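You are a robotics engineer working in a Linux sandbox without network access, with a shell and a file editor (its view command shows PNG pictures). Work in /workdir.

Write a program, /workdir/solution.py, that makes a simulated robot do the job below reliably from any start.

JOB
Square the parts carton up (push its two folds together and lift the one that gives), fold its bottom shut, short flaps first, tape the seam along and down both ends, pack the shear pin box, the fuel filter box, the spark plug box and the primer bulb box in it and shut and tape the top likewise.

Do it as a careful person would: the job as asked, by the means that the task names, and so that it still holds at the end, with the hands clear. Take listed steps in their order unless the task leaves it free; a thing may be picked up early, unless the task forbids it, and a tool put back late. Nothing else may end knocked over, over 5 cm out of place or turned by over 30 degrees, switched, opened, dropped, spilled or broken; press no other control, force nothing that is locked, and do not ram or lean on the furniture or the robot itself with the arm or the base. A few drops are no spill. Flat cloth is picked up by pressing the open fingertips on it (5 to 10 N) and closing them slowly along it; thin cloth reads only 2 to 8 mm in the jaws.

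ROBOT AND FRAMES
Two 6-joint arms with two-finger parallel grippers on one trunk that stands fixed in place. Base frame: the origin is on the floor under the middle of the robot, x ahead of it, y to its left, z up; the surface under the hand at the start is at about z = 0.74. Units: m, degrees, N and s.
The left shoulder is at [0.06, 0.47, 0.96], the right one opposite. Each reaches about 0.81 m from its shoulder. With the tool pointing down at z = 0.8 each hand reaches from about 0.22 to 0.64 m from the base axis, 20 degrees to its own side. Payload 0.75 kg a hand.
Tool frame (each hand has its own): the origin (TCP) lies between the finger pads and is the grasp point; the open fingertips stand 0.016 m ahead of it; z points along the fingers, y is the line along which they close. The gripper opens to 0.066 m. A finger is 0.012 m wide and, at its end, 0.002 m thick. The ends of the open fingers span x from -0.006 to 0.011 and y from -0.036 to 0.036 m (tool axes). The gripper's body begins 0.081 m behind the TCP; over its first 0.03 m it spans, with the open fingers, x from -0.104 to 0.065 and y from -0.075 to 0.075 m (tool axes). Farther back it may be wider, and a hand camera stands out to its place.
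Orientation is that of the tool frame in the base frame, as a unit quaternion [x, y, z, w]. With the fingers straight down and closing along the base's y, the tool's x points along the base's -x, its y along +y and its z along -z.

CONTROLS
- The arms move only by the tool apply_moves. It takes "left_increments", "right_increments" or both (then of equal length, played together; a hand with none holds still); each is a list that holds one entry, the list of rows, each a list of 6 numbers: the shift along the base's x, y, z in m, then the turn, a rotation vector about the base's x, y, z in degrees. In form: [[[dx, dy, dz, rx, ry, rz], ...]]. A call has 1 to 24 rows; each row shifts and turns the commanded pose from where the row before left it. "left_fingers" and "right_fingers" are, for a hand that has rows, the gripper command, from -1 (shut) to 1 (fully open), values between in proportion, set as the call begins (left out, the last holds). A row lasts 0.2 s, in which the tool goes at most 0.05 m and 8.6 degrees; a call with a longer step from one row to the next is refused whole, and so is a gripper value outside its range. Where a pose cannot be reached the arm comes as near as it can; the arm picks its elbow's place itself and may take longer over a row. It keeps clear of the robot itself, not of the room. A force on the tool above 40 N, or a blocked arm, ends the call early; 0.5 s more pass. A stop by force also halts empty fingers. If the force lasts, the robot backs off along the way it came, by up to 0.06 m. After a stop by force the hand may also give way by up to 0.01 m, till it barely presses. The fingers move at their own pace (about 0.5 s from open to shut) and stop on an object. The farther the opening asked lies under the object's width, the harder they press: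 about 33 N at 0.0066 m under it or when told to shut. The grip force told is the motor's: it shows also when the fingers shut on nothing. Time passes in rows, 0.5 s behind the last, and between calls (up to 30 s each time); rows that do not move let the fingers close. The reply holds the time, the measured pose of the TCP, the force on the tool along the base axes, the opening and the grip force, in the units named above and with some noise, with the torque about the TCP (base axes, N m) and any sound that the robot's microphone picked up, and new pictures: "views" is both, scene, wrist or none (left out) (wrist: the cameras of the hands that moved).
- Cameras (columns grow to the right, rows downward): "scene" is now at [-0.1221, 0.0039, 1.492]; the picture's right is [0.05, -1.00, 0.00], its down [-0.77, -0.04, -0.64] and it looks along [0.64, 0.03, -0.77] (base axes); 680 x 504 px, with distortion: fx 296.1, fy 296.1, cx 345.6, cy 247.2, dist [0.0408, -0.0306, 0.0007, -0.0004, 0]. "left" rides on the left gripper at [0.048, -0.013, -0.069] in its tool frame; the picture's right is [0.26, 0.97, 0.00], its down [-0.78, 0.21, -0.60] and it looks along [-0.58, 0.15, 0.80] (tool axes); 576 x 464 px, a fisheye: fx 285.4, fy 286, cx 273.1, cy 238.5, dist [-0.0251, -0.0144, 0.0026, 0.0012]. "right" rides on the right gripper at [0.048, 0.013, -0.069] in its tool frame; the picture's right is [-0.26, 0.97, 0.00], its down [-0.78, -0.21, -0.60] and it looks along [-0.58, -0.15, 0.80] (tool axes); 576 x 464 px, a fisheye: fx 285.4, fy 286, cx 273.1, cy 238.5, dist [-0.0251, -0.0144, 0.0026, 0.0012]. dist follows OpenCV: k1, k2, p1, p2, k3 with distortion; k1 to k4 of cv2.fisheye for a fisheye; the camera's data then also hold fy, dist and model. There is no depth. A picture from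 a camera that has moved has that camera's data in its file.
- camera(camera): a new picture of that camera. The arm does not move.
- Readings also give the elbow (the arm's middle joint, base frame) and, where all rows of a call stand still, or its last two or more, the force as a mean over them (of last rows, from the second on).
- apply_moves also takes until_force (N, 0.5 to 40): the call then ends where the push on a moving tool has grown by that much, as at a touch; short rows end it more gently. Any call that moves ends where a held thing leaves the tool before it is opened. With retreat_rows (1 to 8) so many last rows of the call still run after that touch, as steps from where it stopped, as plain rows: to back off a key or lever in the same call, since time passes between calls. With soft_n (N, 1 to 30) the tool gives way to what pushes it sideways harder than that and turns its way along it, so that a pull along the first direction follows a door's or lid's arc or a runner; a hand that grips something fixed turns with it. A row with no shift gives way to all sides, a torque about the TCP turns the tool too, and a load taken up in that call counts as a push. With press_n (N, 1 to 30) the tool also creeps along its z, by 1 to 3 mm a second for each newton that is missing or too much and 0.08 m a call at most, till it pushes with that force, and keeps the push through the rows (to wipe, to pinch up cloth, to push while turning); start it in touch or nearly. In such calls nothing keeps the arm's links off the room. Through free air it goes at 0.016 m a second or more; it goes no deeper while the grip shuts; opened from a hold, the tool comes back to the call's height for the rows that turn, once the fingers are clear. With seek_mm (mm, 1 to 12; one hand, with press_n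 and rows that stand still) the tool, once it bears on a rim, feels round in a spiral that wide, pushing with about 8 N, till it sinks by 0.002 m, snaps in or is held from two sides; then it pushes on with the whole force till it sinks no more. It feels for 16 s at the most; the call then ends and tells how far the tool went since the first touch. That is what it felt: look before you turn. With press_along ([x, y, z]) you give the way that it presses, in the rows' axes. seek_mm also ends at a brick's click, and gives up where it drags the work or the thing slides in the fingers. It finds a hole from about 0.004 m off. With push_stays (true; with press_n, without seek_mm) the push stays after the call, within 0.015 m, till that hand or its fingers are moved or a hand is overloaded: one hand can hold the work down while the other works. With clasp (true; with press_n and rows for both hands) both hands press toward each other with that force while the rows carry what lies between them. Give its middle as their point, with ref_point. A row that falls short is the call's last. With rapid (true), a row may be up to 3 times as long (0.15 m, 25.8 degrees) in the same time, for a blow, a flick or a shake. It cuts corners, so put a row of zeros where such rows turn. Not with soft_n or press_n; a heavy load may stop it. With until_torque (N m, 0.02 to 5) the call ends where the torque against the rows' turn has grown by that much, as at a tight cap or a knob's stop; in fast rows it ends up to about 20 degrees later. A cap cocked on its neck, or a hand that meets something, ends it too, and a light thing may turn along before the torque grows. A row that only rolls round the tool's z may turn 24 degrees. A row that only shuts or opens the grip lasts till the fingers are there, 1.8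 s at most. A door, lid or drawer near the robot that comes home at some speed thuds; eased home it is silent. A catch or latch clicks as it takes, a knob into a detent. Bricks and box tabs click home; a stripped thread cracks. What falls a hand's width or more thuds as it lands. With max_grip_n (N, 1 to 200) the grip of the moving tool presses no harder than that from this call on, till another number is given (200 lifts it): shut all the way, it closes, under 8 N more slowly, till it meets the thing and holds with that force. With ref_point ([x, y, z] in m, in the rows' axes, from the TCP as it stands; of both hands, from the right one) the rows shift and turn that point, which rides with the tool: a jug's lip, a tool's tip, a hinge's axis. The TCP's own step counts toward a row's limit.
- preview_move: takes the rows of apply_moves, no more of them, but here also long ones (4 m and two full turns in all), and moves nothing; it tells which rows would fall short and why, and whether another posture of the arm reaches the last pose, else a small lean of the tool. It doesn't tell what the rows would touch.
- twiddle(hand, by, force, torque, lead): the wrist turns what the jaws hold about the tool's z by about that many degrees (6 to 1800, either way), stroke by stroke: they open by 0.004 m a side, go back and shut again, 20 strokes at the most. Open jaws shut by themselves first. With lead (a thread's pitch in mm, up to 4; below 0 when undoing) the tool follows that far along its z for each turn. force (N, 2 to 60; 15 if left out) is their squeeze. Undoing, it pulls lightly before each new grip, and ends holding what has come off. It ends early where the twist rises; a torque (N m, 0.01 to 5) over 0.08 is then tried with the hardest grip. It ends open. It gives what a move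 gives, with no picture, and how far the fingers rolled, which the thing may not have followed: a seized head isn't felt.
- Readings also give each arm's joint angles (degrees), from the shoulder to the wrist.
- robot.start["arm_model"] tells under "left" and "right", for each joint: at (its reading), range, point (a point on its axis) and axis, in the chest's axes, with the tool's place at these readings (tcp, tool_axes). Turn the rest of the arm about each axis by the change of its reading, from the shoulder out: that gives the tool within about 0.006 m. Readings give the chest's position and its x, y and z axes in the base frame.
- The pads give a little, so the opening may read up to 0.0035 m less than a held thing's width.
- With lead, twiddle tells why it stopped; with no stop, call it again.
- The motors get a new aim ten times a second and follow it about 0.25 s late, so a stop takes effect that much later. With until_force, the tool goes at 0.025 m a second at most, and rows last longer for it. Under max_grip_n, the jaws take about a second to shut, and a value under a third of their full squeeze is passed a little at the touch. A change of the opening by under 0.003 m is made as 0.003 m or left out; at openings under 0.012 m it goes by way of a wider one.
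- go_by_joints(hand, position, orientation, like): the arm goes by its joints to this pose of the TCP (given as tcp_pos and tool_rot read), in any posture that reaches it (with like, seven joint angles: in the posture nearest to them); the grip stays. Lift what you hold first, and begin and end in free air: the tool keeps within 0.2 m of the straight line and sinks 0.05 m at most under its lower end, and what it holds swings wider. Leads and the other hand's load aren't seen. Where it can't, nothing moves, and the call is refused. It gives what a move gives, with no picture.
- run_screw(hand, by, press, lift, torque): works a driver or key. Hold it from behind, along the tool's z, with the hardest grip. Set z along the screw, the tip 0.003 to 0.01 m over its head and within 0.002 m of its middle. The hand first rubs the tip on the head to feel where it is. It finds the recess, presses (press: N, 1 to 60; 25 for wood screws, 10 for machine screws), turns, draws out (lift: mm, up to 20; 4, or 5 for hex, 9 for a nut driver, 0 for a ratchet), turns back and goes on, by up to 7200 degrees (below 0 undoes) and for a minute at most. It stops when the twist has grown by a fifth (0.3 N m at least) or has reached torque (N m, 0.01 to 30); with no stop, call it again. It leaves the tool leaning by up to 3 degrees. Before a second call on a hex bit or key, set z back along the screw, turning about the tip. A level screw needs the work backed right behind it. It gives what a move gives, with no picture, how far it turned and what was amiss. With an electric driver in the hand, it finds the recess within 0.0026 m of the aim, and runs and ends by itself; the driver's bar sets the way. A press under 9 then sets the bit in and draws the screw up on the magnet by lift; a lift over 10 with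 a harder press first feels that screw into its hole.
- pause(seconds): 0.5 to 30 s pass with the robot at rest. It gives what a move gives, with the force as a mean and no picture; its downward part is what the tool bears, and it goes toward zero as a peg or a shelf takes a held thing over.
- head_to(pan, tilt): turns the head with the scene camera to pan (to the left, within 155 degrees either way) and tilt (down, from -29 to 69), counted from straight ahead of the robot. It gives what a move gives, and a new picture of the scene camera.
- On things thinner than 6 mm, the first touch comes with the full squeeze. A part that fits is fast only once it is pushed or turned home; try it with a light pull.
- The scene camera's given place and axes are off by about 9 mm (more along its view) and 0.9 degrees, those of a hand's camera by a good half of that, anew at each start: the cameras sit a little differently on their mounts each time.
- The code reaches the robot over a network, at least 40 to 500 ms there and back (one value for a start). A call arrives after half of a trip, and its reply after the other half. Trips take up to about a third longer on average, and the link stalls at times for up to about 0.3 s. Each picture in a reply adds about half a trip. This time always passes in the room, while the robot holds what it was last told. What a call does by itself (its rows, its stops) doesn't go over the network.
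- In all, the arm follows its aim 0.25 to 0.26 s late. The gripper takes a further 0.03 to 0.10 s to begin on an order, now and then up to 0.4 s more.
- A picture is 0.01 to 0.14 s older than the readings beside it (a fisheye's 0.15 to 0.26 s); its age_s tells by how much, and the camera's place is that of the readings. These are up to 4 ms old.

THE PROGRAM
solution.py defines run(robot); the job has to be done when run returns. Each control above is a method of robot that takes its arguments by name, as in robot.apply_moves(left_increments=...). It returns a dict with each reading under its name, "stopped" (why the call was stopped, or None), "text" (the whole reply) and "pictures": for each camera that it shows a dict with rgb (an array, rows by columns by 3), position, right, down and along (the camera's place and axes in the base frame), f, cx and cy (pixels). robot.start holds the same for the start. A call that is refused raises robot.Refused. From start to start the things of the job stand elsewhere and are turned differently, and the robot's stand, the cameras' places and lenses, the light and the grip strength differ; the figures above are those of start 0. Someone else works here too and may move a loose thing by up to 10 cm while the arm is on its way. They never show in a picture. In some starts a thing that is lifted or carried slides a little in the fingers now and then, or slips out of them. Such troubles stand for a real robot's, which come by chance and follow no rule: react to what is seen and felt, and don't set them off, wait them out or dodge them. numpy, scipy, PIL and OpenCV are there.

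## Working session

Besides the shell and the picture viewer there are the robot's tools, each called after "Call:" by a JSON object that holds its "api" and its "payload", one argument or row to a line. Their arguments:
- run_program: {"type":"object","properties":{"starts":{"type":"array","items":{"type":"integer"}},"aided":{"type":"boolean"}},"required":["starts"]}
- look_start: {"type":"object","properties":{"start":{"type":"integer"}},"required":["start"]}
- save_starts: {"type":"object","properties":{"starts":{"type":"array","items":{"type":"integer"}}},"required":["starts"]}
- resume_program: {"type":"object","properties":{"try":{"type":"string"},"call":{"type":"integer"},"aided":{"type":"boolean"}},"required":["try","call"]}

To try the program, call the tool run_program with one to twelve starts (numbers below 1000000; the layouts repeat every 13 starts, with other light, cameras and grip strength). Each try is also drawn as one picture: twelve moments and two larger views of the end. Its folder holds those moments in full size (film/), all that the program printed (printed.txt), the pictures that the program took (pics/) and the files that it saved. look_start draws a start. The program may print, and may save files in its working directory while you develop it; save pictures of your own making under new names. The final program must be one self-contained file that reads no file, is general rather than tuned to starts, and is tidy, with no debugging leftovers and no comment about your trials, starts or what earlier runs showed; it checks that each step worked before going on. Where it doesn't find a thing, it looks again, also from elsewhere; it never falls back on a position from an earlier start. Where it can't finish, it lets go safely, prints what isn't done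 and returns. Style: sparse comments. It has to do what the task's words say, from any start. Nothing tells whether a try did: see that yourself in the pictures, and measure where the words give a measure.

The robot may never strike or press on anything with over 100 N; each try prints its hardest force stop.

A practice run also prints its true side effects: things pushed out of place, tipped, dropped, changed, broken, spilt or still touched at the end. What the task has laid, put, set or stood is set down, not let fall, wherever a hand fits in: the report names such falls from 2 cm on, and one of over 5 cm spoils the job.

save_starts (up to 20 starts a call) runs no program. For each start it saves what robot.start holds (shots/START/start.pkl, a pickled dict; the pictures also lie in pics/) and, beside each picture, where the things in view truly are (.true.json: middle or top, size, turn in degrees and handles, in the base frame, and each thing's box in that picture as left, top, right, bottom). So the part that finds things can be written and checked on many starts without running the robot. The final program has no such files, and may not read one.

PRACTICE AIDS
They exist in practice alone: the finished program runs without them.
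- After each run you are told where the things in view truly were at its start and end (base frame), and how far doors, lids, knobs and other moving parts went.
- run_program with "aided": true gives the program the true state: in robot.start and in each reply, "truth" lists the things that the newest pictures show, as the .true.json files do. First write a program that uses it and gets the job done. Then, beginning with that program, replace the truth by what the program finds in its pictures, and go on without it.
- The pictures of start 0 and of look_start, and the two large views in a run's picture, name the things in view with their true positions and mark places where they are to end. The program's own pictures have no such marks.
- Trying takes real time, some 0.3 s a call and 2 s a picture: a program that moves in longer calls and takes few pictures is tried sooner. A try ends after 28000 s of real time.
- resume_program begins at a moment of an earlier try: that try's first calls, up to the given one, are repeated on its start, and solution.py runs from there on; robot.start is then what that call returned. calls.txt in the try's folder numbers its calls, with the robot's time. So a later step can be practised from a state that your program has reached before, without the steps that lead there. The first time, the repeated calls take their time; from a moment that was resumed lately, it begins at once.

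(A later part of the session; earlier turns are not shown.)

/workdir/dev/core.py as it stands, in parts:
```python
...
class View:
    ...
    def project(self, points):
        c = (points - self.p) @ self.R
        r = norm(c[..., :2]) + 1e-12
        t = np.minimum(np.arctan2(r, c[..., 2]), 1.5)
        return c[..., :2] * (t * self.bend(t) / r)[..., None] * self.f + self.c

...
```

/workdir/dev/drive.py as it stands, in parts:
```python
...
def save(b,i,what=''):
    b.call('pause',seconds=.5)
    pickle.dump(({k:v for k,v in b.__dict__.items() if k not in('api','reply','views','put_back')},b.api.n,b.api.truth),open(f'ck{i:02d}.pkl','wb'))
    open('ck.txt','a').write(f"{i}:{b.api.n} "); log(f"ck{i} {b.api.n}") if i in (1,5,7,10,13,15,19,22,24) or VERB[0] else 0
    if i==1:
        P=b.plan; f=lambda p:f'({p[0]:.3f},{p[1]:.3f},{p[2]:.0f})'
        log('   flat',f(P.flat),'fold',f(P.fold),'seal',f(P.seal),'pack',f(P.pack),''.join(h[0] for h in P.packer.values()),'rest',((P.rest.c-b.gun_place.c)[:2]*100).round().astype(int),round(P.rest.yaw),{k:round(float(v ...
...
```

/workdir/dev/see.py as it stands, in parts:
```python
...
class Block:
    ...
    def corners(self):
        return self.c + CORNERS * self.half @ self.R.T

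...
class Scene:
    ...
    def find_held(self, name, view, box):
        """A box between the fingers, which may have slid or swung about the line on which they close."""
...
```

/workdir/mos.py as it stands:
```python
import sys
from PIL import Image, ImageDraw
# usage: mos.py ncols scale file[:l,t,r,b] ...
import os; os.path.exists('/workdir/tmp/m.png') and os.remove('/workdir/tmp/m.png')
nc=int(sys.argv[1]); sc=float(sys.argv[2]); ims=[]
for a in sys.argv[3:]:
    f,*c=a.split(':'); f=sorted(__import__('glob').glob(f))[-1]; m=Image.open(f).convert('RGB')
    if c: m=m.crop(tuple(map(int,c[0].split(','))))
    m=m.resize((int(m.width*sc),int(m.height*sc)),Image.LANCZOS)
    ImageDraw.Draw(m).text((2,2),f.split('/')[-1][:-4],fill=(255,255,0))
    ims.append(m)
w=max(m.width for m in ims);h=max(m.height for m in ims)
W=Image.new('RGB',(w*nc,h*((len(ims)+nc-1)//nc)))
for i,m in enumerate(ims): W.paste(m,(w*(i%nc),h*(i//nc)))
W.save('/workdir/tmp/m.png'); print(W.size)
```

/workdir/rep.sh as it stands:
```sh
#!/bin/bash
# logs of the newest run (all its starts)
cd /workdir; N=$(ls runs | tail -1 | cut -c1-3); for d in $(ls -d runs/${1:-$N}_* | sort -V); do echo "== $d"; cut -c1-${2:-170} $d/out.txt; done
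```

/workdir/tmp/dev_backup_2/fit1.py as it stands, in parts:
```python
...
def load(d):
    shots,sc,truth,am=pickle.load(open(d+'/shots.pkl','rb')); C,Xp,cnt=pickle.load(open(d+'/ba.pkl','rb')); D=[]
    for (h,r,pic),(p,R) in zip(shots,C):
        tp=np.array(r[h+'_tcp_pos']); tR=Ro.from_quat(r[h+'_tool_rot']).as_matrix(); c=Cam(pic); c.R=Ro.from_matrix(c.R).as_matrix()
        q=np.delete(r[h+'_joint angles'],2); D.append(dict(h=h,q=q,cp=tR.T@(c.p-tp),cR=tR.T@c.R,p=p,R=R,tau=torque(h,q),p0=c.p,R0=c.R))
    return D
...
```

```bash
cd /workdir; ./rep.sh 087 150 | grep -v "^ck\|flat (" | awk '/^==/{n=0} n++<26'
```

```text
== runs/087_start0
   [139] held prime (array([3., 0., 5.]), 32)
   [258] fit sta (391,2,-88.9) a90 s89 l1 r1 d(-1,3,1.1) q0.96 | a88 s96/96 l0/-4
   [289] fit sta (390,-50,-16.3) a90 s89 l90 r90 d(-3,3,4.7) q0.97 | a92 s96/96 l90/90
  !! call 332 heard: snap
   [354] taped True ###############... #############..... 1.00 rrrrrrrrrrrrs
   [405] held shear (array([ 5.,  0., -1.]), -1)
   [419] in shear True [-1. -2.] 7 0 9
   [454] in fuel  True [-6.  5.] 8 0 13
   [488] in spark True [-6.  6.] 41 1 13
   [523] in prime True [ 1. -5.] 6 0 9
  !! call 556 stopped in row 4 (left hand): the held thing left the tool; the commanded pose is now the measured one
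      [556] let_go:191<fold_short:366 |l q57,37,94,48,28,-97 e0,0,-1 F-3,1,1 w17.2 |r q38,38,88,33,24,-58 e2,2,4 F0,0,2 w19.2 
   [568] fit sit (394,-57,-22.6) a90 s87 l-51 r-45 d(-0,-3,-1.0) q0.96 | a92 s97/95 l-51/-48
  !! call 628 heard: rip, snap, rip
  !! call 632 heard: snap
   [654] taped True ################## ################## 1.00 rrrrrrrrrrrrrsrrrs
   > [654] not yet: it does not come out right
  !! call 711 heard: snap, rip, rip
  !! call 714 heard: rip, snap
   [736] taped True ################## ################## 1.00 rrrrrrrrrrrrrrrrsrrrrs
   > [736] not yet: it does not come out right
   [750] fit sit (397,-57,-21.3) a90 s87 l90 r90 d(1,8,1.5) q0.97 | a92 s97/96 l91/91
  !! call 790 heard: snap, rip
  !! call 793 heard: rip, snap
   [815] taped True ################## ################## 1.00 rrrrrrrrrrrrrrrsrrrs
== runs/087_start1
   [145] held prime (array([-5.,  0.,  1.]), 3)
   [230] fit sta (398,-3,-92.4) a49 s0 l0 r0 d(8,-3,-1.8) q0.97 | a47 s0/-0 l1/-5
   [262] fit sta (392,-3,-88.6) a90 s79 l-2 r2 d(-1,1,0.8) q0.98 | a88 s95/95 l1/-5
  !! call 339 heard: snap
   [361] taped True ###############... #################. 1.00 rrrrrrrrrrrrrrrs
   [421] in shear True [3. 0.] 8 0 11
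   [443] held fuel  (array([-3.,  0.,  2.]), -2)
   [455] in fuel  True [2. 1.] 17 -1 31
   [476] held spark (array([-3.,  0.,  3.]), -2)
   [490] in spark True [-29.   3.] 30 -2 83
   [513] held prime (array([-2.,  0., -1.]), 23)
  !! call 518 stopped in row 13 (right hand): the force on the tool passed its limit at 40 N 
      [518] put_box:230<put_in:283 |r q47,35,89,32,43,-63 e11,13,42 F0,1,1 w34.7 
   [526] held prime (array([-3.,  0., -1.]), 24)
   [543] fit sit (392,8,-3.8) a90 s0 l-52 r-50 d(13,9,-2.9) q0.97 | a91 s-1/1 l-51/-50
   [543] in prime False [ 233. -227.] 0 -69 0
   > [543] not yet: stopped in row 13 (right hand): the force on the tool passed its limit at 40 N (the readings are from after the stop); the command
   [561] held prime (array([-1.,  0., -1.]), 25)
  !! call 566 stopped in row 4 (right hand): the force on the tool passed its limit at 40 N 
      [566] let_go:191<put_box:231 |r q47,36,87,34,42,-61 e10,14,47 F-3,-4,6 w44.1 
   [574] held prime unseen
   [590] fit sit (408,24,-8.1) a90 s0 l-51 r-50 d(15,16,-4.3) q0.97 | a91 s-1/1 l-51/-50
   [590] in prime True [12. 17.] 47 -2 34
   [635] fit sit (392,-52,-24.2) a90 s79 l-51 r-49 d(-5,-1,-2.3) q0.98 | a91 s82/96 l-51/-50
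   [650] fit sit (397,2,-24.4) a90 s79 l90 r90 d(5,54,-0.2) q0.94 | a91 s106/95 l91/-3
== runs/087_start4
  !! call 118 stopped in row 3 (left hand): the held thing left the tool; the commanded pose is now the measured one
      [118] take_box:218<pick_box:82 |l q37,34,85,0,61,91 e-2,0,-1 F-4,3,-1 w11.0 
   > [130] not yet: stopped in row 3 (left hand): the held thing left the tool; the commanded pose is now the measured one
   [243] fit lyi (455,-16,-91.0) a44 s0 l0 r0 d(6,-6,-0.3) q0.98 | a43 s0/-0 l1/0
   [261] fit sta (400,1,-92.5) a48 s0 l0 r0 d(10,1,-1.5) q0.96 | a47 s0/-0 l1/-5
  !! call 286 stopped in row 4 (left hand): the held thing left the tool; the commanded pose is now the measured one
      [286] let_go:191<fold_short:366 |l q44,28,88,13,55,-141 e0,1,-1 F-3,3,-1 w17.9 |r q43,28,87,13,56,-145 e-1,-1,-1 F-4,-4,-1 w17.5 
   [295] fit sta (394,-1,-88.6) a90 s87 l-0 r3 d(-1,0,-0.3) q0.97 | a88 s96/96 l-0/-5
   [311] fit sta (390,-70,-22.0) a90 s87 l2 r-2 d(10,0,-0.0) q0.98 | a87 s96/96 l-0/-5
   [328] fit sta (389,-62,-19.4) a90 s87 l90 r90 d(-1,8,2.6) q0.97 | a91 s96/96 l91/91
  !! call 375 heard: snap
   [397] taped True ###############... #################. 1.00 rrrrrrrrrrrrrrrs
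   [461] in shear True [ 3. -0.] 8 1 10
   [494] in fuel  True [0. 4.] 13 0 48
   [531] in spark True [-35.  -0.] 31 -1 81
   [552] held prime (array([-0.,  0., -1.]), 24)
   [564] fit sit (374,-10,-0.0) a90 s0 l-49 r-49 d(-1,-8,-0.3) q0.96 | a91 s-1/1 l-49/-50
   [564] in prime True [ 10. -24.] 16 -89 91
  !! call 597 stopped in row 4 (left hand): the held thing left the tool; the commanded pose is now the measured one
      [597] let_go:191<fold_short:366 |l q59,39,91,46,28,-93 e2,2,-2 F-3,2,2 w17.7 |r q38,36,95,38,21,-64 e1,1,3 F-1,0,4 w19.2 
   [609] fit sit (382,-75,-23.3) a90 s100 l-49 r-48 d(-0,-3,-1.4) q0.97 | a91 s97/96 l-49/-50
  !! call 668 heard: rip, snap, rip
  !! call 672 heard: snap
   [694] taped True ################## ################## 1.00 rrrrrrrrrrrrrsrrrs
   > [694] not yet: it does not come out right
== runs/087_start8
   [146] held prime (array([-5.,  0.,  1.]), 2)
   [232] fit sta (400,7,-88.9) a47 s0 l0 r0 d(10,7,1.3) q0.95 | a46 s0/-0 l0/-5
  !! call 257 stopped in row 4 (right hand): the held thing left the tool; the commanded pose is now the measured one
      [257] let_go:191<fold_short:366 |l q44,28,88,13,55,-141 e1,1,-2 F-2,3,0 w17.4 |r q44,27,88,13,56,-144 e0,0,-1 F0,1,0 w17.8 
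   [266] fit sta (392,-4,-88.8) a90 s78 l-0 r0 d(-0,-1,0.3) q0.97 | a88 s96/96 l-1/-5
   [295] fit sta (394,-50,-17.5) a90 s78 l90 r90 d(-4,4,3.7) q0.96 | a91 s96/96 l91/91
  !! call 341 heard: snap
   [363] taped True ###############... #################. 1.00 rrrrrrrrrrrrrs
  !! call 411 stopped in row 6 (right hand): the held thing left the tool; the commanded pose is now the measured one
      [411] put_in:282<persist:34 |r q15,-3,121,17,47,-26 e45,-353,-14 F-2,-1,-1 w17.0 
   [427] in shear False [   4. -361.] 10 -68 90
   > [427] not yet: stopped in row 6 (right hand): the held thing left the tool; the commanded pose is now the measured one
   [458] held shear (array([-3.,  0., -3.]), 22)
   [471] in shear True [30.  3.] -6 -1 1
   [506] in fuel  True [-2. -1.] 28 0 1
   [541] in spark True [-2. -1.] 64 1 0
  !! call 557 stopped in row 3 (right hand): the held thing left the tool; the commanded pose is now the measured one
      [557] take_box:218<pick_box:82 |r q17,48,57,8,76,-6 e-1,0,5 F2,1,-1 w15.2 
   [574] in prime False [ 218. -228.] 0 -57 0
   > [574] not yet: stopped in row 3 (right hand): the held thing left the tool; the commanded pose is now the measured one
   [594] held prime (array([-1.,  0., -0.]), 9)
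   [608] fit sit (383,-26,5.2) a90 s0 l-51 r-45 d(0,-14,4.7) q0.95 | a91 s-1/1 l-50/-49
   [608] in prime True [  4. -12.] 8 5 14
  !! call 640 stopped in row 3 (right hand): the force on the tool passed its limit at 40 N 
      [640] settle:352<fold_short:364 |l q57,37,94,49,28,-98 e2,-1,2 F1,0,2 w66.0 |r q39,37,87,33,24,-58 e4,7,25 F2,1,5 w66.0 
```

```bash
cd /workdir; awk -F'[][]' '$2>=617 && $2<=634' runs/087_start0/trace.txt | cut -c1-130; echo; awk -F'[][]' '$2>=322 && $2<=333' runs/087_start0/trace.txt | cut -c1-130; cd dev; cat > t32.py <<'EOF'
from drive import *
from PIL import Image
fs=sys.argv[1:]
for k,f in enumerate(fs):
    got,name,inhand,sc=pickle.load(open('../runs/'+f,'rb')); v=got[0]; p,R=v.tool
    box=Block(p+R@inhand.c,R@inhand.R,inhand.half); seen=sc.find_held(name,v,box)
    im=cv2.resize(v.rgb,None,fx=2,fy=2)
    for b,col in ((box,(0,255,0)),(seen,(0,0,255))):
        if b is None: continue
        u=(v.project(b.corners())*2+.5).astype(int)
        for i in range(8):
            for j in range(i):
                if bin(i^j).count('1')==1: cv2.line(im,tuple(u[i]),tuple(u[j]),col,1)
    c=(v.project(box.c)*2).astype(int); Image.fromarray(im[max(c[1]-220,0):c[1]+220,max(c[0]-220,0):c[0]+220]).save(f'../tmp/h{k}.png')
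EOF
python3 t32.py 087_start0/held139.pkl 087_start1/held513.pkl 087_start4/held552.pkl 087_start8/held458.pkl; cd ..; python3 mos.py 4 .8 tmp/h[0-3].png
```

```text
[617] along_lid:508<tape:541 |r q42,7,97,37,35,-48 e-4,-1,-1 F0,-2,2 w21.6 rip, rip
[618] along_lid:508<tape:541 |r q50,3,102,30,30,-38 e-4,-1,-1 F2,1,5 w21.6 rip, rip
[619] tape:542<shut_and_tape:257 |r q83,6,111,-75,36,48 e57,-21,46 F0,2,11 w21.8 rip
[620] tape:542<shut_and_tape:257 |r q97,20,109,-90,58,57 e0,-2,-5 F3,-1,1 w22.0 
[621] tape:544<shut_and_tape:257 |r q102,25,103,-87,63,58 e-3,0,-1 F0,0,-4 w21.6 rip
[622] meet_wall:516<tape:546 |r q101,25,104,-88,62,59 e1,-1,-2 F-1,0,-5 w21.6 
[623] meet_wall:516<tape:546 |r q101,25,105,-88,62,59 e-2,0,-2 F-4,3,-7 w21.6 
[624] meet_wall:516<tape:546 |r q101,25,105,-89,62,60 e-3,0,-2 F-4,5,-6 w21.6 rip
[625] meet_wall:516<tape:546 |r q101,24,105,-89,61,61 e-5,1,-1 F-5,4,-5 w21.8 
[626] meet_wall:516<tape:546 |r q100,24,106,-90,61,61 e-7,1,-1 F-4,2,-7 w22.0 rip
[627] meet_wall:516<tape:546 |r q100,23,107,-90,60,61 e-6,2,0 F-4,2,-6 w22.4 
[628] tape:547<shut_and_tape:257 |r q99,26,108,-93,60,66 e-7,1,0 F-7,6,-4 w22.8 rip, snap, rip
[629] tape:548<shut_and_tape:257 |r q99,30,109,-96,60,72 e-9,2,0 F-7,4,-4 w23.2 rip
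[630] tape:552<shut_and_tape:257 |r q99,27,108,-93,60,68 e-5,0,-2 F-5,2,-6 w23.2 rip
[631] tape:552<shut_and_tape:257 |r q96,23,110,-92,55,68 e-4,1,-2 F-6,7,-6 w23.2 
[632] tape:552<shut_and_tape:257 |r q93,18,112,-90,48,67 e-4,0,-3 F-4,2,-6 w23.2 snap
[633] tape:553<shut_and_tape:257 |r q82,1,103,-48,36,30 e-1,0,-5 F-1,2,-9 w22.6 
[634] tape:553<shut_and_tape:257 |r q82,1,103,-48,36,31 e0,0,-4 F0,2,-5 w22.6 

[322] tape:544<shut_and_tape:257 |r q103,13,106,-84,60,47 e0,-2,2 F1,-1,-4 w21.6 rip
[323] meet_wall:516<tape:546 |r q102,13,106,-84,59,47 e0,-3,1 F-5,6,-4 w21.6 
[324] meet_wall:516<tape:546 |r q102,13,107,-85,59,48 e-1,-3,1 F-5,4,-6 w21.6 rip
[325] meet_wall:516<tape:546 |r q101,13,107,-85,58,48 e-3,-2,2 F-6,5,-4 w21.8 
[326] meet_wall:516<tape:546 |r q101,12,107,-85,58,48 e-4,-2,1 F-6,3,-5 w22.0 rip
[327] meet_wall:516<tape:546 |r q100,12,108,-86,57,49 e-4,0,1 F-8,9,-5 w22.4 
[328] tape:547<shut_and_tape:257 |r q100,14,110,-89,56,54 e-3,-2,2 F-8,7,-4 w23.2 
[329] tape:548<shut_and_tape:257 |r q99,17,112,-93,56,61 e-5,-2,3 F-7,2,-5 w23.4 
[330] tape:552<shut_and_tape:257 |r q99,15,111,-90,56,56 e-2,-2,0 F-5,3,-5 w23.4 
[331] tape:552<shut_and_tape:257 |r q96,11,111,-86,51,53 e-1,-3,1 F-5,0,-7 w23.6 
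[332] tape:552<shut_and_tape:257 |r q93,7,111,-81,46,49 e-2,-3,-1 F-3,4,-7 w23.6 snap
[333] tape:553<shut_and_tape:257 |r q81,-2,93,-32,43,9 e0,0,-1 F0,2,-9 w22.8 
(1408, 352)
```

View /workdir/tmp/m.png

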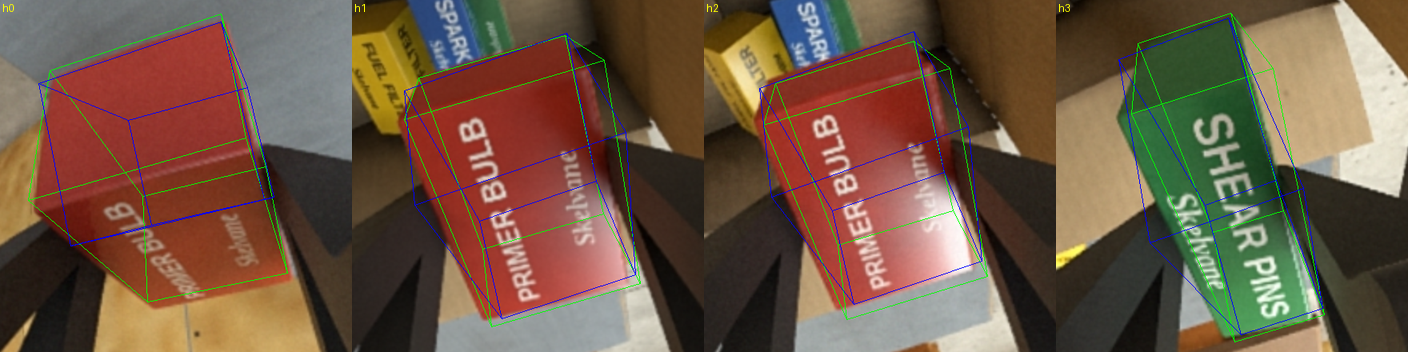

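```bash
cd /workdir; cat dev/unfold.py | head -30; python3 mos.py 1 1.5 runs/087_start0/walls354.png runs/087_start0/walls654.png runs/087_start4/walls694.png
```

```text
from dbg import *
from see import *
def unfold(views,c,px=.001):
    """lid and end walls, unfolded; best view per face"""
    a,m,_=c.R.T; top=c.top+.003*Z; w=np.arange(-.085,.085,px); out=[]
    for n,origin,d,L in ((-a,top-.104*a-.11*Z,Z,.11),(Z,top-.104*a,a,.208),(a,top+.104*a,-Z,.11)):
        P=origin+np.arange(0,L,px)[None,:,None]*d-w[:,None,None]*m; mid=P.mean((0,1))
        v=max(views,key=lambda v:unit(v.p-mid)@n*(unit(mid-v.p)@v.R[:,2]>.6))
        out.append(cv2.remap(v.rgb,v.project(P).astype(np.float32),None,cv2.INTER_LINEAR)); out[-1][:,0]=(0,255,0)
    return np.hstack(out)
def walls(b):
    c=b.see_carton(); a,m,_=c.R.T; views=[]
    views=b.watch(c.c)+b.face(c.top-.104*a-.03*Z,-a)+b.face(c.top+.104*a-.03*Z,a)
    pickle.dump((views,c),open(f'walls{b.api.n}.pkl','wb'))
    from PIL import Image
    Image.fromarray(np.vstack([cv2.resize(unfold(views,c),(1284,510))[100:410],cv2.resize(np.hstack([v.rgb for v in views[1:]]),(1284,345))])).save(f'walls{b.api.n}.png')
(642, 765)
```

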